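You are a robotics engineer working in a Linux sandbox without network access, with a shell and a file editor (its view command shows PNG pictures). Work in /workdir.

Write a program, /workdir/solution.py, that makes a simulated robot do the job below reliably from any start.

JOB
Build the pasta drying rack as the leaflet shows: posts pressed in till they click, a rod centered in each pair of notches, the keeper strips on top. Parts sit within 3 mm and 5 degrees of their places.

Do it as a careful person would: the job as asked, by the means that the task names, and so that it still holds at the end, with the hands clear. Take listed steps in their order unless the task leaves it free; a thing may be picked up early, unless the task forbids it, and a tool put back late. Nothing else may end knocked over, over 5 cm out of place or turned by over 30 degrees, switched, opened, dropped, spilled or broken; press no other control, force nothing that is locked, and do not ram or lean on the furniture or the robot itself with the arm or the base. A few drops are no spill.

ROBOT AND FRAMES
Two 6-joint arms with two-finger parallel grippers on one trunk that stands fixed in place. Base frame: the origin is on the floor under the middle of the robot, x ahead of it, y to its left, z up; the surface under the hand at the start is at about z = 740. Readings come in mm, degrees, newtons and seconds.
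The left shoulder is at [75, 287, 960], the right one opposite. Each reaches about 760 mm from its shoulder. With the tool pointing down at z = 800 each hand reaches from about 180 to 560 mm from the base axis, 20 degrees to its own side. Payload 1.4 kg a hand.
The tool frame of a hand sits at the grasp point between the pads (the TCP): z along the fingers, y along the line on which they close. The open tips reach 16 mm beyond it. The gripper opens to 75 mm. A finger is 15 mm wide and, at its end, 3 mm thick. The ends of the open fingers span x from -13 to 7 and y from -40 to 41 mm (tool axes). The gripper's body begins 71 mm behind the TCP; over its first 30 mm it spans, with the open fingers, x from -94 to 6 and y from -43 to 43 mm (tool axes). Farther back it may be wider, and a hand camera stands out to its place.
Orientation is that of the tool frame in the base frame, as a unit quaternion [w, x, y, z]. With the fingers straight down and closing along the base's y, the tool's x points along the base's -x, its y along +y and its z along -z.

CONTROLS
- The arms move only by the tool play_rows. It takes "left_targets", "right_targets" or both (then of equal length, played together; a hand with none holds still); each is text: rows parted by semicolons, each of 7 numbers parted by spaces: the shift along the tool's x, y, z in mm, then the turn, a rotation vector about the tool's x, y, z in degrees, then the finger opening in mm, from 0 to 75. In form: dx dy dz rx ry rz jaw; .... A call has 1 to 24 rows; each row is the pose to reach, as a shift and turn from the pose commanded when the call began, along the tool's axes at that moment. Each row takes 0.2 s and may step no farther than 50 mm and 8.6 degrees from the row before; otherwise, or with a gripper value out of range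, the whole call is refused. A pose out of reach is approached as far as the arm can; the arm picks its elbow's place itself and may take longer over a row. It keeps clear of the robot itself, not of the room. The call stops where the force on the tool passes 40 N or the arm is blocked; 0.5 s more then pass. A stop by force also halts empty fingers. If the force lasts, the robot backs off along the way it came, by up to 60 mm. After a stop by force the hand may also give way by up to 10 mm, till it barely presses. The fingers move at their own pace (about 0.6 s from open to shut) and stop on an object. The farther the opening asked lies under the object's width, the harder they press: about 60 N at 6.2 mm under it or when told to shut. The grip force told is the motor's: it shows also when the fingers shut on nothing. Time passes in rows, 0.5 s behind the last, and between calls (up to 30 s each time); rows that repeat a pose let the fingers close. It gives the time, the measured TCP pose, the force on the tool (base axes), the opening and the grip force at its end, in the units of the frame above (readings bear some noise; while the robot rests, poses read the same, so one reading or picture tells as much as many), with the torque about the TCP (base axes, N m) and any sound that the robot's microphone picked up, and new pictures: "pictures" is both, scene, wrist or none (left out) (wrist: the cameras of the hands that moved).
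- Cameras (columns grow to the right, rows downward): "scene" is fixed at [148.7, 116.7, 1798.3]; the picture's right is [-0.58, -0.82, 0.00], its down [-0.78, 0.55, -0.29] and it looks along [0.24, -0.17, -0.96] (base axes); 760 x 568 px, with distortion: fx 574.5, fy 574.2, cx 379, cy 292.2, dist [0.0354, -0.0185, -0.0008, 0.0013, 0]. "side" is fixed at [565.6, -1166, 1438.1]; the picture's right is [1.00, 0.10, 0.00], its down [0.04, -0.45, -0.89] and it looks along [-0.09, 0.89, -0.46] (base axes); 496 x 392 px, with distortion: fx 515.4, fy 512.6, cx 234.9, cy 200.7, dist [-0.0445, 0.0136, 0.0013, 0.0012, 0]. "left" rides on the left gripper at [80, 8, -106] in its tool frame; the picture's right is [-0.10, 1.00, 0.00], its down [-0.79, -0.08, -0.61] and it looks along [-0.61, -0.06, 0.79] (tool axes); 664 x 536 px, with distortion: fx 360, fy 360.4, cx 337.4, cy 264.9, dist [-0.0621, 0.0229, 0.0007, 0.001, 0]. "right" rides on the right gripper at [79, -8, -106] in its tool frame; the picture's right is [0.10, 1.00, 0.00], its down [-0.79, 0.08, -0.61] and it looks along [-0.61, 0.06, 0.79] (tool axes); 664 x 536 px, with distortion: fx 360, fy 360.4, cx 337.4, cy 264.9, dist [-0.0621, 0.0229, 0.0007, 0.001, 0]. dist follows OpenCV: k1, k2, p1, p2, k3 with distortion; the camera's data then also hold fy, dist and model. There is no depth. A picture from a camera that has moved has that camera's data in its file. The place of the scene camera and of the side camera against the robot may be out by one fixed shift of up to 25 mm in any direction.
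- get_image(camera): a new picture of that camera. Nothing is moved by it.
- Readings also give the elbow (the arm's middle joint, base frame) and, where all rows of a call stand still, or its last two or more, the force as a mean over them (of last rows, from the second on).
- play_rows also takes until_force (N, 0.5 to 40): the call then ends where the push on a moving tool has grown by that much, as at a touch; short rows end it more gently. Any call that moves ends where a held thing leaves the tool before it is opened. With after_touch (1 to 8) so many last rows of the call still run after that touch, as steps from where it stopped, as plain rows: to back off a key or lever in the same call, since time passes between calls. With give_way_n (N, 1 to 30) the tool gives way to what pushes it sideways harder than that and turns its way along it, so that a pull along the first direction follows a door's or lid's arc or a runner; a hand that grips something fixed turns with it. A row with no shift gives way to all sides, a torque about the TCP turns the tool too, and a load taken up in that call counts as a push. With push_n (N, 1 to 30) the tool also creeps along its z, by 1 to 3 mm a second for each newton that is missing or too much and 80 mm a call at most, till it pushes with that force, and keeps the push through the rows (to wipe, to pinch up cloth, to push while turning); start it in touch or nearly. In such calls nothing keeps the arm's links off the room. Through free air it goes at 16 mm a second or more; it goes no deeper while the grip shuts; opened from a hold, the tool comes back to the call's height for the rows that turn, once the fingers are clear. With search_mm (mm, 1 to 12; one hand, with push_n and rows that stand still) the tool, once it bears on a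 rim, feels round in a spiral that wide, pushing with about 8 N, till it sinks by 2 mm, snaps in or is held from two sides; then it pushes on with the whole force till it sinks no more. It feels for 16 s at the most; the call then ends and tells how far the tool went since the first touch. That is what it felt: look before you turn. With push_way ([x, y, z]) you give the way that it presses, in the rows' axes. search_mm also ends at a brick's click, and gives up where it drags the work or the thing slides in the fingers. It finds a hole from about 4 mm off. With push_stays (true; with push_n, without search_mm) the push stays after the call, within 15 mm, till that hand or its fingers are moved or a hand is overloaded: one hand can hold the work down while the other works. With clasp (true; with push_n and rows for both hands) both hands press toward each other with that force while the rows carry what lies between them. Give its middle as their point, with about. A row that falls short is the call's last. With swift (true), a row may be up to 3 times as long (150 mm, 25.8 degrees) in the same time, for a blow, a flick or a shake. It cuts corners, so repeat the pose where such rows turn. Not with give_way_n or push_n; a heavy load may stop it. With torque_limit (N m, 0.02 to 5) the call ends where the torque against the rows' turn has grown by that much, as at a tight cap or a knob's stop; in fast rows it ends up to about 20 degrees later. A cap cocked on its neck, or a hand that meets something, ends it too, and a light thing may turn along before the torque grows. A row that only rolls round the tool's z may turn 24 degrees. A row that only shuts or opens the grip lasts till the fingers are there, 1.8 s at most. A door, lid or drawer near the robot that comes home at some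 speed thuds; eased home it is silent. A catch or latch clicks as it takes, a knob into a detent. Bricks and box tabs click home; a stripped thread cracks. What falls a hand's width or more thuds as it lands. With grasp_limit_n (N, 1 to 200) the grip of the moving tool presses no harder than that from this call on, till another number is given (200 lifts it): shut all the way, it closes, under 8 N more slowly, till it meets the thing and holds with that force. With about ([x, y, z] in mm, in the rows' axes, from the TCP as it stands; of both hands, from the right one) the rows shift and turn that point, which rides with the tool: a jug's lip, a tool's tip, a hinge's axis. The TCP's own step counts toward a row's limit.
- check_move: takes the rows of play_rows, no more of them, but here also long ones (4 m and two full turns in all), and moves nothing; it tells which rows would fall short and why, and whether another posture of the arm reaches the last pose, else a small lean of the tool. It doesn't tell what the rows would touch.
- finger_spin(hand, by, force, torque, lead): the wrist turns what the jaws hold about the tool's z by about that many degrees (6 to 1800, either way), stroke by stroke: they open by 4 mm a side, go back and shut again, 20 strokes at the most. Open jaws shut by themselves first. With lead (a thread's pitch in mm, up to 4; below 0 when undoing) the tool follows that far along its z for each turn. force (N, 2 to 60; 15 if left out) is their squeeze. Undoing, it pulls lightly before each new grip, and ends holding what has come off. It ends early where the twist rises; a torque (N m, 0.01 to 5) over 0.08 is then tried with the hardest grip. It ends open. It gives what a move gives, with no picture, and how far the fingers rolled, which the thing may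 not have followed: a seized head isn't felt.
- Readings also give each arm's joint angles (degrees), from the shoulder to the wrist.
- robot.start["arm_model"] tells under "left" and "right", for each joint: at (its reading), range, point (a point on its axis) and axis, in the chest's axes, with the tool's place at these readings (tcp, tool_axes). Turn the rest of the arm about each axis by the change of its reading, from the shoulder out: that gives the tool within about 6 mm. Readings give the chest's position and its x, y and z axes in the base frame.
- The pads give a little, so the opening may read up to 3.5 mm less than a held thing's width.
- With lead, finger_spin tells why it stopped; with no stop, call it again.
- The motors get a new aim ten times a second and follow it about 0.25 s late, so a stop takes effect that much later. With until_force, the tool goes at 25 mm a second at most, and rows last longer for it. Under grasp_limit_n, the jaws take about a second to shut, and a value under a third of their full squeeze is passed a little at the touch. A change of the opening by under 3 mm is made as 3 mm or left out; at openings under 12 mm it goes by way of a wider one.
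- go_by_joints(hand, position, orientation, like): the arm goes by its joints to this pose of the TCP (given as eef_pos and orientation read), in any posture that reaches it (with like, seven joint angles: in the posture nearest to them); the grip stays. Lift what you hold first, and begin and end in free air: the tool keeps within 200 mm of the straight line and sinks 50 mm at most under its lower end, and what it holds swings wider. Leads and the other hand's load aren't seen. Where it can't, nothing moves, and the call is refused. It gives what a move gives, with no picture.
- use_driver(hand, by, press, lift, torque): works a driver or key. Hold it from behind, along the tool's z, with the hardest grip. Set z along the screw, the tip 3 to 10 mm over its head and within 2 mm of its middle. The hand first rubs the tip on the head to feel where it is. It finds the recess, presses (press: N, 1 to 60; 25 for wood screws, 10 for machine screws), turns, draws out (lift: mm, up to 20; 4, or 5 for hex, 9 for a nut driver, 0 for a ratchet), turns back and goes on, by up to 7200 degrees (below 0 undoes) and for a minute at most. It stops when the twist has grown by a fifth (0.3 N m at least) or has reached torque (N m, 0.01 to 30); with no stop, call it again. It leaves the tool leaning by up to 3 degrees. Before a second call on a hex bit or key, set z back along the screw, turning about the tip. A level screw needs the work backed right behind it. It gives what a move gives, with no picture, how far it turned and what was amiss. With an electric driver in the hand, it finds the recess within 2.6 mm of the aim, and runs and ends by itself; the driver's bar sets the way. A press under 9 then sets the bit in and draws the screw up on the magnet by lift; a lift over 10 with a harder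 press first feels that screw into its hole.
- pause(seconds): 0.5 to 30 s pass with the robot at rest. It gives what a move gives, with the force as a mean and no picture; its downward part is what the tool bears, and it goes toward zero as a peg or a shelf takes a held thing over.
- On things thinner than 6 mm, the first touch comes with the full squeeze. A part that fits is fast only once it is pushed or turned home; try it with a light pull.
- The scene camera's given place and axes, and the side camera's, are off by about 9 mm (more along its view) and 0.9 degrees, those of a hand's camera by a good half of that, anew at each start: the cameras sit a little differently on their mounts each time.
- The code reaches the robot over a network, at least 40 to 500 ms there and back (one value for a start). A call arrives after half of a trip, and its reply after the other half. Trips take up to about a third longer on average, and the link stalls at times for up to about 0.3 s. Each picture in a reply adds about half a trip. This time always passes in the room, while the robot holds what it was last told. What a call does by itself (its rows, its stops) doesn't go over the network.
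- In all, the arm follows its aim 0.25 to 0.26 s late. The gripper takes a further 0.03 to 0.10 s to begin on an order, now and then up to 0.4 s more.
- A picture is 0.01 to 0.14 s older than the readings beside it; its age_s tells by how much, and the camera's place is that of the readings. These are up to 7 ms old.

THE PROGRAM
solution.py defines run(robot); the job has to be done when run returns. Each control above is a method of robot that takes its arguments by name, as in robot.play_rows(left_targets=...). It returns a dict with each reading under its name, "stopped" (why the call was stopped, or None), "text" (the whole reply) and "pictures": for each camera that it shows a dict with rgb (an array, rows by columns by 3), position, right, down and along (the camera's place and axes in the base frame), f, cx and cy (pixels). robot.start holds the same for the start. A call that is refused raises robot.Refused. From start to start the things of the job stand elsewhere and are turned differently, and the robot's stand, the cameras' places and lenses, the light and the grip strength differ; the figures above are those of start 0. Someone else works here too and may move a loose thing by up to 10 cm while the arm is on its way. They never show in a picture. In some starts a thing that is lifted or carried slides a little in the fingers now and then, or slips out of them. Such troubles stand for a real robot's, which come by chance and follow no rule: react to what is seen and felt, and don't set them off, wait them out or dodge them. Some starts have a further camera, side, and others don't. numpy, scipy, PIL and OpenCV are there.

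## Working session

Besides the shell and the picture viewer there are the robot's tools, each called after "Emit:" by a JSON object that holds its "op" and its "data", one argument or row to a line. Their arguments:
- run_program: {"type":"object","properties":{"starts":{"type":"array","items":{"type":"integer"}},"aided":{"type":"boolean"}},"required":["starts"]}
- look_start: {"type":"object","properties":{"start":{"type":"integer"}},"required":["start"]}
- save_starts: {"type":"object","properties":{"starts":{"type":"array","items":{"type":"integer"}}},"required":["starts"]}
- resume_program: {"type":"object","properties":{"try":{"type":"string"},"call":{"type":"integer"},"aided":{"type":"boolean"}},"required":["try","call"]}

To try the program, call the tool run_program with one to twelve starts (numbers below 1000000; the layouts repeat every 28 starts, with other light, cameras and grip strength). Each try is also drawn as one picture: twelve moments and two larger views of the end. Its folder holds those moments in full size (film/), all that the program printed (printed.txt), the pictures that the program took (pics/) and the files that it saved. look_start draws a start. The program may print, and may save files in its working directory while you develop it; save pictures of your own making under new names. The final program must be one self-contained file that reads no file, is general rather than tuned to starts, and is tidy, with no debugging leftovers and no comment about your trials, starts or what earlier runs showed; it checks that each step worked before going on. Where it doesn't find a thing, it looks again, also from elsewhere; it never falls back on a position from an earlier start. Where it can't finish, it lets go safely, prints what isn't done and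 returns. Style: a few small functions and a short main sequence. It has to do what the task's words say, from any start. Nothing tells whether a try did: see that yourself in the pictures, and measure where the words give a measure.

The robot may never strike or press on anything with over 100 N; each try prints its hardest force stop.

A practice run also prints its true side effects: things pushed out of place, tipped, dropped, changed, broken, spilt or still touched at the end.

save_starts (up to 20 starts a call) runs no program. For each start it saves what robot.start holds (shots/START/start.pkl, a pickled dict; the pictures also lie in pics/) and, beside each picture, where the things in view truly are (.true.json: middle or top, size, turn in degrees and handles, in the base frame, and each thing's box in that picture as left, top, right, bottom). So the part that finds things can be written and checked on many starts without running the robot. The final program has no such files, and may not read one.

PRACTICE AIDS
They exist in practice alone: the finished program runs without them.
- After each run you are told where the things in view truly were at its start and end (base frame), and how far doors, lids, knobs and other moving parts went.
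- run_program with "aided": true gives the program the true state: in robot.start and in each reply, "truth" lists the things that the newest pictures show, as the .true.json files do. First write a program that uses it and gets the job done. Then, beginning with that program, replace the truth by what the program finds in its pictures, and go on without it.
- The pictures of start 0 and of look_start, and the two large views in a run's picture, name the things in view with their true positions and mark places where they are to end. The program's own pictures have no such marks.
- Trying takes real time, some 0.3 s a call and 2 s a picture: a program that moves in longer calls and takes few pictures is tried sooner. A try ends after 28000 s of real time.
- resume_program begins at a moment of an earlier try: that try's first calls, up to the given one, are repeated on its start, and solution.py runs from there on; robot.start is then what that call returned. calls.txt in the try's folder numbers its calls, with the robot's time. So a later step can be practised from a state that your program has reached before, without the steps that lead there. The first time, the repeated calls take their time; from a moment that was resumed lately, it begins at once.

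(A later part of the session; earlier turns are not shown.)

View /workdir/runs/011_start8/film.png

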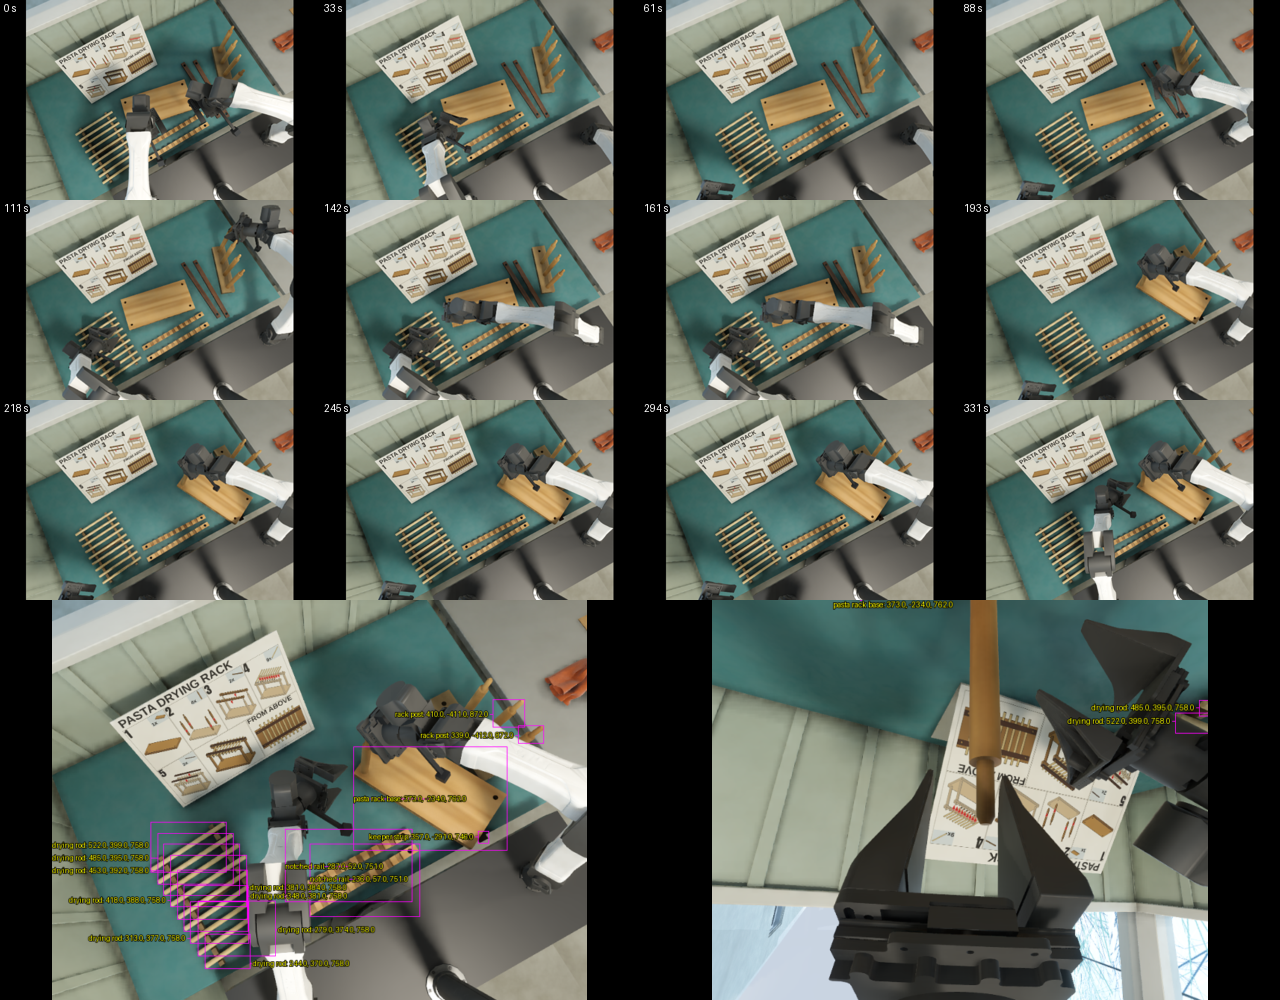

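```bash
cd /workdir; ls; wc -l src/*; cat src/a_geometry.py src/b_shapes.py src/c_estimate.py
```

```text
__pycache__
dev
k0.py
pics
runs
shots
solution.py
src
start0
summ.py
  121 src/a_geometry.py
  163 src/b_shapes.py
  169 src/c_estimate.py
  171 src/d_views.py
  123 src/e_finding.py
  212 src/f_motion.py
   97 src/g_grasps.py
  278 src/h_skills.py
  150 src/i_building.py
   12 src/z_main.py
 1496 total
"""Builds the pasta drying rack: posts, rails, rods, keeper strips.

One estimate holds the poses of all parts and the errors of both arms and all cameras. Every
picture refines it, by fitting the edges of the parts' models. Units: mm, degrees, newtons.
"""
import copy
import itertools
from collections import namedtuple

import cv2
import numpy as np
from numpy.linalg import inv, norm
from scipy.spatial.distance import cdist
from scipy.spatial.transform import Rotation

X, Y, Z = np.eye(3)
RANDOM = np.random.default_rng(0)


class Trouble(Exception):
    """A step did not work out."""


# ---------------------------------------------------------------- geometry

def pose(at=(0, 0, 0), turn=(0, 0, 0)):
    T = np.eye(4)
    T[:3, :3], T[:3, 3] = Rotation.from_rotvec(np.array(turn, float), degrees=True).as_matrix(), at
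    return T


def turned(*turn):
    return pose(turn=turn)


def shifted(*at):
    return pose(at)


def turn_of(T):
    return Rotation.from_matrix(T[:3, :3]).as_rotvec(degrees=True)


def offset(A, B):
    """Shift and turn from pose A to pose B, in A's axes."""
    D = inv(A) @ B
    return np.r_[D[:3, 3], turn_of(D)]


def apply(T, points):
    return np.asarray(points) @ np.swapaxes(T[..., :3, :3], -1, -2) + (T[..., None, :3, 3] if T.ndim > 2 else T[:3, 3])


def unit(v):
    return v / np.maximum(norm(v, axis=-1, keepdims=True), 1e-9)


def ramp(x, low, high):
    return np.clip((x - low) / (high - low), 0, 1)


def between(A, B, n):
    """n poses on the straight way from A to B, ending at B."""
    d = offset(A, B)
    return np.array([A @ pose(d[:3] * f, d[3:] * f) for f in np.arange(1, n + 1) / n])


# ---------------------------------------------------------------- the arm's links

LINKS = [((0, 0, 0), 2), ((20, 0, 0), 1), ((0, 0, 264), 1), ((245, 0, 60), 1), ((74, 0, 0), 2), ((0, 0, 0), 0)]
TOOL = pose((166.3, 0, -44), (0, 90, 0))
JOINT_LOW = np.array([-110, -88, -62, -88, -88, -118])
JOINT_HIGH = np.array([110, 118, 85, 88, 88, 118])


def link_poses(q):
    """Poses of the six links and the tool, seen from the shoulder, for one or many postures."""
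    q = np.radians(q)
    T, out = np.eye(4), []
    for k, (at, axis) in enumerate(LINKS):
        i, j = (axis + 1) % 3, (axis + 2) % 3
        L = np.tile(np.eye(4), q.shape[:-1] + (1, 1))
        L[..., :3, 3] = at
        L[..., i, i] = L[..., j, j] = np.cos(q[..., k])
        L[..., j, i], L[..., i, j] = np.sin(q[..., k]), -np.sin(q[..., k])
        T = T @ L
        out.append(T)
    return np.array(out + [T @ TOOL])


def joint_angles(T):
    """Postures for one or many tool poses, seen from the shoulder; nan beyond the arm's length."""
    x, z = T[..., :3, 0], T[..., :3, 2]
    wrist = T[..., :3, 3] - 44 * x - 166.3 * z
    swing = np.arctan2(wrist[..., 1], wrist[..., 0])
    ahead = np.stack([np.cos(swing), np.sin(swing), 0 * swing], -1)
    left = np.cross(Z, ahead)
    yaw = np.arcsin(np.clip((z * left).sum(-1), -1, 1))
    pitch = np.arctan2(-z[..., 2], (z * ahead).sum(-1))
    r = (wrist * ahead).sum(-1) - 20 - 74 * np.cos(pitch)
    h = wrist[..., 2] + 74 * np.sin(pitch)
    d, upper, fore = np.hypot(r, h), 264, np.hypot(245, 60)
    with np.errstate(invalid='ignore'):
        lift = np.pi / 2 - np.arctan2(h, r) - np.arccos((upper ** 2 + d ** 2 - fore ** 2) / (2 * upper * d))
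        bend = np.pi / 2 + np.arctan2(60, 245) - np.arccos((upper ** 2 + fore ** 2 - d ** 2) / (2 * upper * fore))
    up = ahead * np.sin(pitch)[..., None] + Z * np.cos(pitch)[..., None]
    roll = np.arctan2((T[..., :3, 1] * up).sum(-1), -(x * up).sum(-1))
    return np.degrees(np.stack([swing, lift, bend, pitch - lift - bend, yaw, roll], -1))


def leeway(q):
    """Degrees left to the nearest joint limit."""
    return np.nan_to_num(np.minimum(q - JOINT_LOW, JOINT_HIGH - q), nan=-90).min(-1)


def jacobian(q, point=None):
    """Shift (mm) and turn (rad) of the tool, or a point that rides on it, for each joint's turn (rad)."""
    links = link_poses(q)
    axes = np.array([T[:3, axis] for T, (_, axis) in zip(links, LINKS)])
    point = links[6][:3, 3] if point is None else point
    return np.c_[np.cross(axes, point - links[:6, :3, 3]), axes].T


# ---------------------------------------------------------------- models of the things

TABLE = 740                 # height of the table top
SPAN, GAUGE = 160, 62       # the posts' places along and across the base
DECK = 26.7                 # top of the base over the table
TENON, BARREL, PIN = 16, 190, 42
HOLDER = 24                 # height of the block that the posts come in
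CRADLE = 18                 # height of the rods' middles as they come
PITCH = 32                  # from notch to notch
UP = turned(0, -90, 0)      # stands a thing on its end
OUTLINE, CREASE, HOLE = range(3)


class Shape:
    """Edges for fitting to pictures, and solids that hide and obstruct. The long axis is x."""

    def __init__(self, kind):
        self.kind = kind
        self.edges = np.zeros((0, 13))      # point, tangent, normals of the two faces, sort
        self.rings = np.zeros((0, 3))       # round bodies: x, radius, slope
        self.solids = np.zeros((0, 7))      # low corner, high corner, round or not

    def line(self, a, b, face, other, margin=1.5):
        a, way = np.array(a, float), np.subtract(b, a)
        steps = np.linspace(margin, norm(way) - margin, max(2, int(norm(way) / (2 if norm(way) < 30 else 4))))
        self.edges = np.r_[self.edges, [[*(a + s * unit(way)), *unit(way), *face, *other, OUTLINE] for s in steps]]

    def circle(self, middle, radius, face, sort):
        for angle in range(0, 360, 15):
            out = apply(pose(turn=face * angle), Y)
            side = -out if sort == HOLE else out
            self.edges = np.r_[self.edges, [[*(middle + radius * out), *np.cross(face, out), *face, *side, sort]]]

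    def solid(self, low, high, round_=False):
        self.solids = np.r_[self.solids, [[*low, *high, round_]]]
        return self

    def box(self, low, high):
        ends, axes = np.array([low, high], float), np.eye(3)
        for i, u, v in itertools.product(range(3), (0, 1), (0, 1)):
            j, k = (i + 1) % 3, (i + 2) % 3
            corner = axes[j] * ends[u] + axes[k] * ends[v]
            self.line(*(corner + axes[i] * ends), axes[j] * (2 * u - 1), axes[k] * (2 * v - 1))
        return self.solid(low, high)

    def barrel(self, x0, x1, r0, r1=None):
        r1, n = r1 or r0, max(2, int((x1 - x0) / 3))
        f = (np.arange(n) + .5) / n
        self.rings = np.r_[self.rings, np.c_[x0 + f * (x1 - x0), r0 + f * (r1 - r0), np.full(n, (r1 - r0) / (x1 - x0))]]
        return self.solid((x0, -min(r0, r1), -min(r0, r1)), (x1, min(r0, r1), min(r0, r1)), True)

    def balls(self):
        if self.kind == 'post':
            return np.r_[beads((6 - TENON, 0, 0), (BARREL + PIN - 6, 0, 0), 6), beads((8, 0, 0), (BARREL - 8, 0, 0), 12)]
        length, width = self.solids[:, 3:5].max(0)
        return beads((width - length, 0, 0), (length - width, 0, 0), width + 1)

    def seen_from(self, eye):
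        """Points, tangents, outward directions and sorts of the edges that face the eye."""
        at, tangent, face, other = np.split(self.edges[:, :12], 4, 1)
        sort, view = self.edges[:, 12].astype(int), unit(eye - at)
        a, b = (view * face).sum(1), (view * other).sum(1)
        out = np.where((sort == HOLE)[:, None], other, face + other)
        sort = np.where((sort == OUTLINE) & (np.minimum(a, b) > .02), CREASE, sort)
        keep = np.choose(sort, [np.maximum(a, b) > .1, np.minimum(a, b) > .1, a > .2])
        found = [(at[keep], tangent[keep], out[keep], sort[keep])]
        x, radius, slope = self.rings.T
        for sign in (-1, 1):
            graze = np.arccos(np.clip((radius + slope * (eye[0] - x)) / norm(eye[1:]), -1, 1))
            angle = np.arctan2(eye[2], eye[1]) + sign * graze
            out = np.c_[0 * x, np.cos(angle), np.sin(angle)]
            found.append((out * radius[:, None] + np.outer(x, X), X + out * slope[:, None], out, np.full(len(x), OUTLINE)))
        return [np.concatenate(column) for column in zip(*found)]

    def hides(self, points, eye):
        way = eye - points
        way[np.abs(way) < 1e-6] = 1e-6
        hidden = np.zeros(len(points), bool)
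        for *corners, round_ in self.solids:
            a, b = (np.add(corners[:3], .4) - points) / way, (np.add(corners[3:], -.4) - points) / way
            enter, leave = np.minimum(a, b).max(1), np.maximum(a, b).min(1)
            if round_:
                square = (way[:, 1:] ** 2).sum(1)
                middle = -(points[:, 1:] * way[:, 1:]).sum(1) / square
                half = middle ** 2 - ((points[:, 1:] ** 2).sum(1) - (corners[5] - .4) ** 2) / square
                half = np.sign(half) * np.sqrt(np.abs(half))
                enter, leave = np.maximum(enter, middle - half), np.minimum(leave, middle + half)
            hidden |= (leave > enter) & (leave > 0) & (enter < 1)
        return hidden


def base_shape():
    shape = Shape('base').box((-180, -85, 3), (180, 85, DECK))
    for x, y in itertools.product((-SPAN, SPAN), (-GAUGE, GAUGE)):
        shape.circle(np.array([x, y, DECK]), 6.25, Z, HOLE)
    return shape


def post_shape():
    shape = Shape('post').barrel(-TENON, 0, 6).barrel(0, BARREL, 11)
    shape.barrel(BARREL, BARREL + PIN - 6, 6).barrel(BARREL + PIN - 6, BARREL + PIN, 6, 3.5)
    for x, radius, face in ((-TENON, 6, -X), (0, 11, -X), (BARREL, 11, X), (BARREL + PIN, 3.5, X)):
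        shape.circle(x * X, radius, face, OUTLINE)
    return shape


def rail_shape():
    shape = Shape('rail').solid((-180, -11, -11), (180, 11, -1))
    cuts = [-180] + [PITCH * k + e * 6.5 for k in range(-4, 5) for e in (-1, 1)] + [180]
    for a, b in zip(cuts[::2], cuts[1::2]):
        shape.solid((a, -11, -1), (b, 11, 11))
    for e in (-1, 1):
        shape.line((-180, 11 * e, -11), (180, 11 * e, -11), -Z, e * Y)
        for f in (-1, 1):
            shape.line((180 * e, -11, 11 * f), (180 * e, 11, 11 * f), f * Z, e * X)
            shape.line((180 * e, 11 * f, -11), (180 * e, 11 * f, 11), e * X, f * Y)
            shape.circle(np.array([SPAN * e, 0, 11 * f]), 6.55, f * Z, HOLE)
        for k, (a, b) in enumerate(zip(cuts, cuts[1:])):
            shape.line((a, 11 * e, (11, -1)[k % 2]), (b, 11 * e, (11, -1)[k % 2]), Z, e * Y, 3)
            for x, face in ((a, X), (b, -X)) if k % 2 else ():
                shape.line((x, 11 * e, -1), (x, 11 * e, 9), face, e * Y)
    return shape


def rod_shape():
    shape = Shape('rod').barrel(-110, 110, 6)
    for face in (-X, X):
        shape.circle(110 * face, 6, face, OUTLINE)
    return shape


def strip_shape():
    shape = Shape('strip').box((-180, -11, -6), (180, 11, 6))
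    for x, face in itertools.product((-SPAN, SPAN), (-Z, Z)):
        shape.circle(x * X + 6 * face, 6.5, face, HOLE)
    return shape


def holder_shape():
    return Shape('holder').box((-135, -35, 0), (135, 35, HOLDER))


def beads(a, b, radius, last_radius=None):
    """Balls (x, y, z, radius) in a row from a to b."""
    ends = np.array([[*a, radius], [*b, last_radius or radius]], float)
    return np.linspace(*ends, int(norm(np.subtract(b, a)) / ends[:, 3].mean() / 1.1) + 2)


# The robot's body as balls: on the links by their numbers, on the hand, and on a finger, whose pad is at y = 0.
LINK_BALLS = [(1, beads((0, 0, 130), (0, 0, 264), 45)),
              (2, beads((20, 0, 45), (245, 0, 60), 42, 38)),
              (3, beads((74, 0, 0), (74, 0, 60), 39))]
FIRST_OF_WRIST, FIRST_OF_HAND = np.cumsum([len(balls) for _, balls in LINK_BALLS])[1:]
HAND_BALLS = np.concatenate([beads((-44, 0, -170), (-44, 0, -110), 33),
                             *[beads((x, -32, -86), (x, 32, -86), 19) for x in (-79, -56, -32, -9)],
                             beads((-10, 0, -125), (70, 0, -115), 12), [[85, 0, -113, 24], [-78, 0, -108, 20]]])
FINGER_BALLS = np.concatenate([beads((3, 1, 13.5), (3, 2, -4), 2.5, 3.5), beads((-5, 1, 13.5), (-12, 2, -4), 2.5, 3.5),
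                               beads((1, 3, -10), (-3, 12, -64), 5, 13), beads((-13, 3, -10), (-74, 12, -66), 5, 13),
                               beads((-16, 5, -28), (-38, 12, -64), 8, 13)])
FINGER_CORNERS = np.array([(x, y, z) for xs, ys, z in (((-7, 6), (0, 3), 16), ((-85, 7), (0, 21), -71))
                           for x in xs for y in ys])


# ---------------------------------------------------------------- the estimate

class Estimate:
    """An extended Kalman filter. Its members own the unknowns, it keeps their covariance."""

    def __init__(self):
        self.covariance, self.members = np.zeros((0, 0)), []

    def add(self, member, doubt):
        n = len(self.covariance)
        self.members.append(member)
        self.covariance = np.pad(self.covariance, (0, len(doubt)))
        index = np.arange(n, n + len(doubt))
        self.fade(index, 0, doubt)
        return index

    def fade(self, index, keep, doubt):
        """Keep that share of what is known of these unknowns, and add doubt."""
        self.covariance[index] *= keep
        self.covariance[:, index] *= keep
        self.covariance[index, index] += np.square(doubt) + 1e-8

    def correct(self, change):
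        for member in self.members:
            member.correct(change[member.index])


class Frame:
    """A pose with six unknowns (shift and turn in its own axes), riding on its parent."""

    def __init__(self, estimate, local, doubt, parent=None):
        self.estimate, self.local, self.parent = estimate, local, parent
        self.index = estimate.add(self, np.broadcast_to(doubt, 6))

    def pose(self):
        return self.parent.pose() @ self.local if self.parent else self.local

    def put(self, T, doubt, parent=None):
        self.local, self.parent = inv(parent.pose()) @ T if parent else T, parent
        self.estimate.fade(self.index, 0, doubt)

    def blur(self, doubt, about=np.zeros(3)):
        """Allow for a shift, and a turn about this point, that may have happened unseen."""
        G = np.block([[np.eye(3), np.radians(np.cross(np.eye(3), about))], [np.zeros((3, 3)), np.eye(3)]]) * doubt
        self.estimate.covariance[np.ix_(self.index, self.index)] += G @ G.T

    def correct(self, change):
        self.local = self.local @ pose(change[:3], change[3:])

    def slopes(self, points, ways):
        """How far points that ride on this frame go along these ways, for each unknown."""
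        T = self.pose()
        J = self.parent.slopes(points, ways) if self.parent else np.zeros((len(points), len(self.estimate.covariance)))
        J[:, self.index] += np.c_[ways @ T[:3, :3], np.radians(np.cross(points - T[:3, 3], ways)) @ T[:3, :3]]
        return J


class Part(Frame):
    def __init__(self, estimate, shape):
        super().__init__(estimate, np.eye(4), 0)
        self.shape, self.kind = shape, shape.kind
        self.known = False      # whether the pose can be trusted
        self.seat = None        # the place in the rack that it fills


class Arm:
    """An arm's readings and commands, and the unknown errors between its readings and its true joints."""
    SLACK = .05

    def __init__(self, estimate, name, start):
        self.estimate, self.name, self.side = estimate, name, 1 if name == 'left' else -1
        self.root = shifted(60, 300 * self.side, 960)
        self.rest = np.array([40 * self.side, -35, 15, 60, 0, 0.])
        self.shoulder = Frame(estimate, self.root, [9, 9, 9, .5, .5, .5])
        doubt = np.r_[1, 1.3, 1.3, 3, 3, 2,                  # zero points
                      0, .25, .2, .25, .2, .1,               # sag
                      .15, .05, .05, .05, .06, .06,          # backlash
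                      [self.SLACK] * 6]                      # the rest, anew in each posture
        self.errors, self.index = np.zeros(24), estimate.add(self, doubt)
        self.friction = np.array([.22, .65, .55, .55, .45, .28])
        self.lead = np.zeros(6)         # by how much the command leads the readings
        self.way, self.bias = np.zeros(6), np.zeros(6)
        self.q, self.command, self.held = None, None, None
        self.read(start)
        self.opening = self.width
        mount = inv(self.root @ link_poses(self.q)[6]) @ camera_pose(start['pictures'][name])
        self.camera = Frame(estimate, mount, [4, 4, 4, .4, .4, .4], self)

    def read(self, reply):
        angles = np.delete(reply[self.name + '_joint angles'], 2) - [0, 0, 90, 0, 90, 0]
        q = angles * [-self.side, 1, 1, 1, self.side, -self.side]
        miss = reply[self.name + '_eef_pos'] - (self.root @ link_poses(q)[6])[:3, 3]
        J = np.radians(jacobian(q)[:3])
        q = q + J.T @ np.linalg.solve(J @ J.T + 3 * np.eye(3), miss)
        if self.q is not None:
            keep = np.exp(-np.abs(q - self.q).max() / 15)
            self.errors[18:] *= keep
            self.estimate.fade(self.index[18:], keep, self.SLACK * np.sqrt(1 - keep ** 2))
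        if self.command is not None:
            self.lead = joint_angles(inv(self.root) @ self.command) - q
        self.q, self.width = q, reply[self.name + '_gripper_width']
        self.force = np.array(reply.get(self.name + '_mean force', reply[self.name + '_contact_force']))  # DEV
        self.basis = self.error_basis(q, np.clip(self.lead / self.friction, -1, 1))
        self.correct(0)

    @staticmethod
    def error_basis(q, way):
        weight = -jacobian(q, apply(link_poses(q)[6], (-35, 0, -110)))[2] / [1, 400, 300, 120, 60, 20]
        return np.c_[np.eye(6), np.diag(weight), np.diag(way), np.eye(6)]

    def correct(self, change):
        self.errors = self.errors + change
        self.joints = self.q + self.basis @ self.errors
        self.links = link_poses(self.joints)

    def pose(self):
        return self.shoulder.local @ self.links[6]

    def slopes(self, points, ways):
        J = self.shoulder.slopes(points, ways)
        for k, (T, (_, axis)) in enumerate(zip(self.shoulder.local @ self.links, LINKS)):
            J[:, self.index] += np.outer(np.radians(np.cross(points - T[:3, 3], ways) @ T[:3, axis]), self.basis[k])
        return J

    def posture(self, T):
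        """True joint angles that bring the tool to T."""
        return joint_angles(inv(self.shoulder.local) @ T)

    def reading(self, joints, way=np.zeros(6)):
        """What the joints will read when they truly have these angles."""
        return joints - self.error_basis(joints, way) @ self.errors

    def yielding(self, joints, force, point):
        """By how much the soft joints give way when a point on the tool exerts this force."""
        return force @ jacobian(joints, apply(link_poses(joints)[6], point))[:3] / STIFFNESS

    def balls(self, joints=None, opening=None, root=None):
        """Middles (postures, balls, 3) and radii of the balls that make up the arm; the hand's come last."""
        root = self.shoulder.local if root is None else root
        links = root @ link_poses(np.atleast_2d(self.joints if joints is None else joints))
        finger = FINGER_BALLS + [0, (self.width if opening is None else opening) / 2, 0, 0]
        groups = LINK_BALLS + [(6, np.r_[HAND_BALLS, finger, finger * [1, -1, 1, 1]])]
        return (np.concatenate([apply(links[k], balls[:, :3]) for k, balls in groups], 1),
                np.concatenate([balls[:, 3] for _, balls in groups]))

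    def all_balls(self, joints=None):
        """Rows of x, y, z and radius."""
        middles, radii = self.balls(joints)
        return np.c_[middles.reshape(-1, 3), np.tile(radii, len(middles))]


# ---------------------------------------------------------------- pictures

def camera_pose(picture):
    T = shifted(*picture['position'])
    T[:3, :3] = Rotation.from_matrix(np.c_[picture['right'], picture['down'], picture['along']]).as_matrix()
    return T


def project(picture, camera, points):
    local = apply(inv(camera), points)
    x, y = np.clip(local[:, :2] / np.maximum(local[:, 2:], 1e-3), -3, 3).T
    k1, k2, p1, p2 = picture.get('dist', np.zeros(4))[:4]
    r2 = x * x + y * y
    gain = 1 + k1 * np.minimum(r2, 2.5) + k2 * np.minimum(r2, 2.5) ** 2
    return np.c_[picture['cx'] + picture['f'] * (x * gain + 2 * p1 * x * y + p2 * (r2 + 2 * x * x)),
                 picture['cy'] + picture.get('fy', picture['f']) * (y * gain + p1 * (r2 + 2 * y * y) + 2 * p2 * x * y)]
```

```bash
cd /workdir; cat src/f_motion.py src/g_grasps.py
```

```text
# ---------------------------------------------------------------- the robot in its surroundings

STIFFNESS = np.array([80, 80, 80, 10, 10, 10]) * 1000 * np.pi / 180     # N mm per degree
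WEIGHT = {'post': .5, 'rail': .8, 'rod': .15, 'strip': .55}
STRIDE = np.array([1.6, 1.6, 1.4, 1, .8, .6])                           # how much a joint's turn counts in a way's length
BODY = [(np.eye(4), (-200, -425, 797), (153, 425, 840), False), (np.eye(4), (-80, -40, 840), (20, 40, 1800), False),
        *[(pose((60, y, 0), (0, -90, 0)), (840, -48, -48), (990, 48, 48), True) for y in (-300, 300)]]


def gaps(points, solids):
    """Distance of each point from the nearest solid."""
    gap = np.full(points.shape[:-1], np.inf)
    for T, low, high, round_ in solids:
        d = np.abs((points - T[:3, 3]) @ T[:3, :3] - np.add(low, high) / 2)
        if round_:
            d[..., 1], d[..., 2] = np.hypot(d[..., 1], d[..., 2]), 0
        gap = np.minimum(gap, (np.maximum(d - np.subtract(high, low) / 2, 0) ** 2).sum(-1))
    return np.sqrt(gap)


class World:
    """The robot, what is known of the things around it, and the plain moves."""

    def __init__(self, robot):
        self.robot, self.estimate, self.heard = robot, Estimate(), ''
        self.arms = {name: Arm(self.estimate, name, robot.start) for name in ('left', 'right')}
        self.cameras = {name: arm.camera for name, arm in self.arms.items()}
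        self.cameras['scene'] = Frame(self.estimate, camera_pose(robot.start['pictures']['scene']), [15, 15, 15, .7, .7, .7])
        shapes = [base_shape(), holder_shape(), *[post_shape()] * 4, *[rail_shape(), strip_shape()] * 2, *[rod_shape()] * 9]
        self.parts = [Part(self.estimate, shape) for shape in shapes]
        self.base, self.holder = self.parts[:2]
        self.table = None       # its front right and back left corners
        self.fixtures = {'table': (np.eye(4), (-500, -1500, 0), (1500, 1500, TABLE))}

    def other(self, arm):
        return self.arms['right' if arm.name == 'left' else 'left']

    def of_kind(self, kind):
        return [part for part in self.parts if part.kind == kind]

    def look(self, *names):
        """Take pictures and correct the estimate by them; returns the edges due and seen for each part."""
        tally = {part: np.zeros(2) for part in self.parts}
        for name in names:
            parts = [part for part in self.parts if part.known]
            for part, count in zip(parts, self.view(name).fit(parts)):
                tally[part] += count
        return tally

    def view(self, name):
        return View(self, name, self.robot.get_image(camera=name)['pictures'][name])

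    def solids(self, skip=()):
        """Pose, low and high corner and roundness of all that may be hit."""
        solids = [(*box, False) for name, box in self.fixtures.items() if name not in skip]
        for part in self.parts:
            if part.known and part not in skip:
                own = part.shape.solids
                own = own if part.kind == 'post' else [np.r_[own[:, :3].min(0), own[:, 3:].max(0)]]
                solids += [(part.pose(), solid[:3], solid[3:6], solid[6]) for solid in own]
        return solids

    def clearance(self, arm, postures, solids=None, opening=None, cargo=True, partner=None):
        """How far the arm, and what it holds, stays from everything in these postures.

        partner gives balls to keep clear of in place of the other arm as it stands.
        """
        opening = opening or max(arm.width, arm.opening)
        postures = np.atleast_2d(postures)
        middles, radii = arm.balls(postures, opening)
        if cargo and arm.held:
            balls = arm.held.shape.balls()
            carried = arm.shoulder.local @ link_poses(postures)[6] @ inv(arm.pose()) @ arm.held.pose()
            middles, radii = np.concatenate([middles, apply(carried, balls[:, :3])], 1), np.r_[radii, balls[:, 3]]
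        as_read, sizes = arm.balls(postures - arm.errors[:6], opening, arm.root)
        clear = np.minimum((gaps(middles, (self.solids([arm.held]) if solids is None else solids) + BODY) - radii).min(1),
                           (gaps(as_read, BODY) - sizes).min(1) - 12)
        others = self.other(arm).all_balls() if partner is None else partner
        for k, balls in enumerate(middles):
            own = cdist(balls[FIRST_OF_HAND + 2:], balls[:FIRST_OF_WRIST]) - radii[FIRST_OF_HAND + 2:, None] - radii[:FIRST_OF_WRIST]
            other = cdist(balls, others[:, :3]) - radii[:, None] - others[:, 3]
            clear[k] = min(clear[k], own.min() - 10, other.min(initial=np.inf) - 25)
        return clear

    def route(self, arm, goal, margin=18):
        """Postures by which the arm gets to the goal without touching anything, or None."""
        ends, solids = np.array([arm.joints, goal]), self.solids([arm.held])
        at_ends = self.clearance(arm, ends, solids) - 2

        def free(a, b):
            way = np.linspace(a, b, int(norm((b - a) * STRIDE) / 3) + 2)
            need = np.minimum(margin, (at_ends + cdist(way * STRIDE, ends * STRIDE)).min(1))
            return all((self.clearance(arm, way[k::4], solids) >= need[k::4]).all() for k in range(min(4, len(way))))

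        def nearest(tree, posture):
            return min(tree, key=lambda way: norm((way[-1] - posture) * STRIDE))

        def shortened(way):
            last = next(k for k in range(len(way) - 1, 0, -1) if k == 1 or free(way[0], way[k]))
            return [way[0]] + (way[last:] if last == len(way) - 1 else shortened(way[last:]))

        if free(*ends):
            return ends
        trees = [[end] for end in ends[:, None].tolist()]
        for k in range(1200):
            lure = ends[0] + RANDOM.uniform() * (goal - ends[0]) + RANDOM.normal(0, RANDOM.uniform(10, 60), 6)
            way = nearest(trees[k % 2], lure)
            step = np.clip(way[-1] + unit((lure - way[-1]) * STRIDE) / STRIDE * RANDOM.uniform(10, 40), JOINT_LOW + 4, JOINT_HIGH - 4)
            if free(np.array(way[-1]), step):
                trees[k % 2].append(way + [step])
                back = nearest(trees[1 - k % 2], step)
                if free(step, np.array(back[-1])):
                    way = list(np.array(way + [step] + back[::-1]))
                    return shortened(way[::-1] if k % 2 else way)

    def take(self, reply):
        self.heard += reply['text']
        for arm in self.arms.values():
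            arm.read(reply)

    def anchor(self, arm):
        """Tell the arm to be where it is, so that the pose it is commanded to is known."""
        T = arm.root @ link_poses(arm.q)[6]
        reply = self.robot.go_by_joints(hand=arm.name, position=T[:3, 3].tolist(),
                                        orientation=np.roll(Rotation.from_matrix(T[:3, :3]).as_quat(), 1).tolist())
        arm.command = T
        self.take(reply)

    def send(self, commands, **options):
        """Play commanded poses, the same number for each arm."""
        while len(next(iter(commands.values()))):
            rows = {arm.name + '_targets': ';'.join(' '.join(f'{v:.3f}' for v in (*offset(arm.command, T), arm.opening))
                                                    for T in poses[:24]) for arm, poses in commands.items()}
            reply = self.robot.play_rows(**rows, **options)
            for arm, poses in commands.items():
                arm.command = poses[:24][-1]
            self.take(reply)
            if reply['stopped'] or 'out of reach' in reply['text']:
                for arm in commands:
                    self.anchor(arm)
                raise Trouble(f'a move ended early: {reply["stopped"] or "out of reach"}')
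            commands = {arm: poses[24:] for arm, poses in commands.items()}

    def follow(self, ways, pushes=None, **options):
        """Lead arms through true postures, a row each. The commands lead by what friction and load take.

        pushes gives for an arm the force to exert in each row, and where, in the tool's axes.
        """
        commands = {}
        for arm, postures in ways.items():
            forces, point = (pushes or {}).get(arm, (np.zeros((len(postures), 3)), np.zeros(3)))
            last, poses = arm.joints, [arm.command]
            for joints, force in zip(postures, forces):
                moves = np.abs(joints - last) > .06
                arm.way, last = np.where(moves, np.sign(joints - last), arm.way), np.where(moves, joints, last)
                q = arm.reading(joints, arm.way) + arm.way * arm.friction + arm.bias + arm.yielding(joints, force, point)
                if arm.held:
                    q += arm.yielding(joints, WEIGHT[arm.held.kind] * Z, arm.held.local[:3, 3])
                poses.append(arm.root @ link_poses(np.clip(q, JOINT_LOW, JOINT_HIGH))[6])
            commands[arm] = poses
        steps = np.max([[np.max(norm(offset(A, B).reshape(2, 3), axis=1) / [49, 8.4]) for A, B in zip(poses, poses[1:])]
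                        for poses in commands.values()], 0)
        self.send({arm: [T for A, B, step in zip(poses, poses[1:], steps) for T in between(A, B, int(step) + 1)]
                   for arm, poses in commands.items()}, **options)

    def travel(self, arm, goal, may_ask=True):
        """Go to a posture through free air; the other arm may be asked to make way."""
        if not leeway(goal) > 0:
            raise Trouble(f'out of the {arm.name} arm\'s reach')
        way = self.route(arm, goal)
        if way is None and may_ask:
            self.travel(self.other(arm), self.other(arm).rest, False)
            way = self.route(arm, goal)
        if way is None:
            raise Trouble(f'no free way for the {arm.name} arm')
        postures, arm.bias = [], np.zeros(6)
        for a, b in zip(way, way[1:]):
            tool = link_poses(np.linspace(a, b, 9))[6]
            rows = 8 * max(np.max(norm(offset(A, B).reshape(2, 3), axis=1) / [44, 7.5]) for A, B in zip(tool, tool[1:]))
            postures += [a + f * (b - a) for f in eased(rows)]
        self.follow({arm: postures + [goal]})

    def line(self, arm, goal, speed=60):
        """Postures along the straight way to a pose of the tool."""
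        A, d = arm.pose(), offset(arm.pose(), goal)
        postures = arm.posture(np.array([A @ pose(d[:3] * f, d[3:] * f) for f in eased(5 * max(norm(d[:3]), 4 * norm(d[3:])) / speed)]))
        if leeway(postures).min() < 0:
            raise Trouble(f'out of the {arm.name} arm\'s reach')
        return np.r_[postures, postures[-1:]]

    def glide(self, arm, goal, speed=60):
        self.follow({arm: self.line(arm, goal, speed)})

    def aim(self, arm, goal):
        """Glide through free air, and learn from what is missed."""
        before = arm.joints
        self.glide(arm, goal)
        miss = np.clip(arm.posture(goal) - arm.joints, -.8, .8)
        arm.friction += .05 * miss * arm.way * (np.abs(arm.joints - before) > .5)
        arm.bias += .4 * miss

    def jaws(self, arm, opening, **options):
        arm.opening = opening
        self.send({arm: [arm.command]}, **options)


def eased(rows):
    """Shares of a way that takes so many rows at full speed, begun and ended gently."""
    steps = np.r_[.4, np.ones(int(rows)), .5, .2] if rows > 1 else np.r_[.7, .3]
    return np.cumsum(steps) / steps.sum()


# ---------------------------------------------------------------- choosing grasps

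WIDTH = {'post': 22, 'rail': 22, 'rod': 12, 'strip': 22}
PLAY = {'post': 18, 'rail': 14, 'rod': 11, 'strip': 14}     # how much wider than a part the jaws open
STATIONS = {'post': (175, 155), 'rail': range(-80, 81, 32), 'rod': range(-36, 37, 12), 'strip': range(-75, 76, 25)}
BACK_OFF = 45                                               # the hand comes and goes this far along its fingers
LIFT = 45
NO_BALLS = np.zeros((0, 4))


def spins(kind):
    """Turns about a part's long axis that the jaws can make up for."""
    return np.array([turned(angle, 0, 0) for angle in (range(0, 360, 10) if kind in ('post', 'rod') else range(-21, 22, 7))])


def alike(kind, poses):
    """All the poses in which a part fills these places."""
    turns = spins(kind) if kind in ('post', 'rod') else np.eye(4)[None]
    turns = turns if kind == 'post' else np.r_[turns, turned(0, 0, 180) @ turns]
    return (np.reshape(poses, (-1, 1, 4, 4)) @ turns).reshape(-1, 4, 4)


def holds(part, stations):
    """Poses of the tool in a part's axes, and what speaks against each."""
    T, body = part.pose(), part.shape.balls()
    standing, tools, costs = T[2, 0] > .7, [], []
    for station, tilt, flip in itertools.product(stations, range(-85, 51, 5), (0, 180)):
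        if standing:
            depth, cost = 0, abs(stations[0] - station) / 40 + ((90 + tilt) / 35) ** 2
        else:
            sin, cos = np.abs(np.sin(np.radians(tilt))), np.cos(np.radians(tilt))
            in_cradle = part.kind == 'rod' and T[2, 3] > TABLE + 12 and abs(T[2, 3] - TABLE - DECK - 6) > 4
            depth = 7 if in_cradle else 16 + (8 * sin + 2.8 - part.shape.solids[:, 5].max()) / cos
            cost = ((station - np.mean(stations)) / 45) ** 2 + (tilt / 35) ** 2
        tool = pose(station * X, (0, 180 - tilt, 0)) @ pose(-depth * Z, flip * Z)
        room = cdist(apply(tool, HAND_BALLS[:, :3]), body[:, :3]) - HAND_BALLS[:, 3:] - body[:, 3]
        if room.min() > 3 and depth < 20:
            tools.append(tool)
            costs.append(cost)
    return np.array(tools), np.array(costs)


def stages(arm, tools, rise):
    """Postures at these poses of the tool, backed off from them by half and in full, and raised."""
    return arm.posture(np.array([tools, tools @ shifted(0, 0, -BACK_OFF / 2), tools @ shifted(0, 0, -BACK_OFF),
                                 shifted(0, 0, rise) @ tools]))


def strain(postures):
    """Grows toward the joints' limits, and is infinite at them."""
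    room = np.nan_to_num(np.minimum(postures - JOINT_LOW, JOINT_HIGH - postures), nan=0)
    return np.where(room.min(-1) > 6, 10 * np.exp(-np.maximum(room, 0) / 9).sum(-1), np.inf)


def leaning(kind, poses):
    """What speaks against a grasp that comes at a lying part from the side."""
    return (8 if kind in ('post', 'rod') else 100) * np.maximum(0, 1 - poses[:, 2, 2] - np.abs(poses[:, 2, 0]))


Plan = namedtuple('Plan', 'cost arm part hold spin goal postures')


def plan_move(world, arm, part, goals, hover, tools, tool_costs, turns):
    """The best way for this arm to bring the part to one of the goals, or None."""
    postures = [stages(arm, part.pose() @ turns @ tools[:, None], LIFT), stages(arm, goals @ tools[:, None], hover)]
    costs = [strain(postures[0]).max(0) + leaning(part.kind, part.pose() @ turns), strain(postures[1]).max(0) + leaning(part.kind, goals)]
    if arm.held is part:
        postures[0][:], costs[0][:] = arm.joints, 0
    checked, solids = set(), world.solids([part])
    for _ in range(1500):
        total = tool_costs + costs[0].min(1) + costs[1].min(1)
        h = total.argmin()
        if np.isinf(total[h]):
            break
        choice = [(end, h, costs[end][h].argmin()) for end in (0, 1)]
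        for end, _, k in [c for c in choice[arm.held is part:] if c not in checked]:
            checked.add((end, h, k))
            room = world.clearance(arm, postures[end][:, h, k], solids, WIDTH[part.kind] + PLAY[part.kind], False, NO_BALLS)
            if (room < [1.5, 3, 6, 6]).any():
                costs[end][h, k] = np.inf
                break
        else:
            return Plan(total[h], arm, part, tools[h], turns[choice[0][2]], goals[choice[1][2]],
                        np.concatenate([postures[end][:, h, k] for end, _, k in choice]))


def best_plan(world, parts, goals, hover):
    """The best way to bring one of the parts to one of the goals, or None."""
    plans = []
    for part, arm in itertools.product(parts, world.arms.values()):
        if arm.held is part:
            plans.append(plan_move(world, arm, part, goals, hover, inv(part.local)[None], np.zeros(1), np.eye(4)[None]))
        elif world.other(arm).held is not part:
            plans.append(plan_move(world, arm, part, goals, hover, *holds(part, STATIONS[part.kind]), spins(part.kind)))
    return min(filter(None, plans), key=lambda plan: plan.cost, default=None)
```

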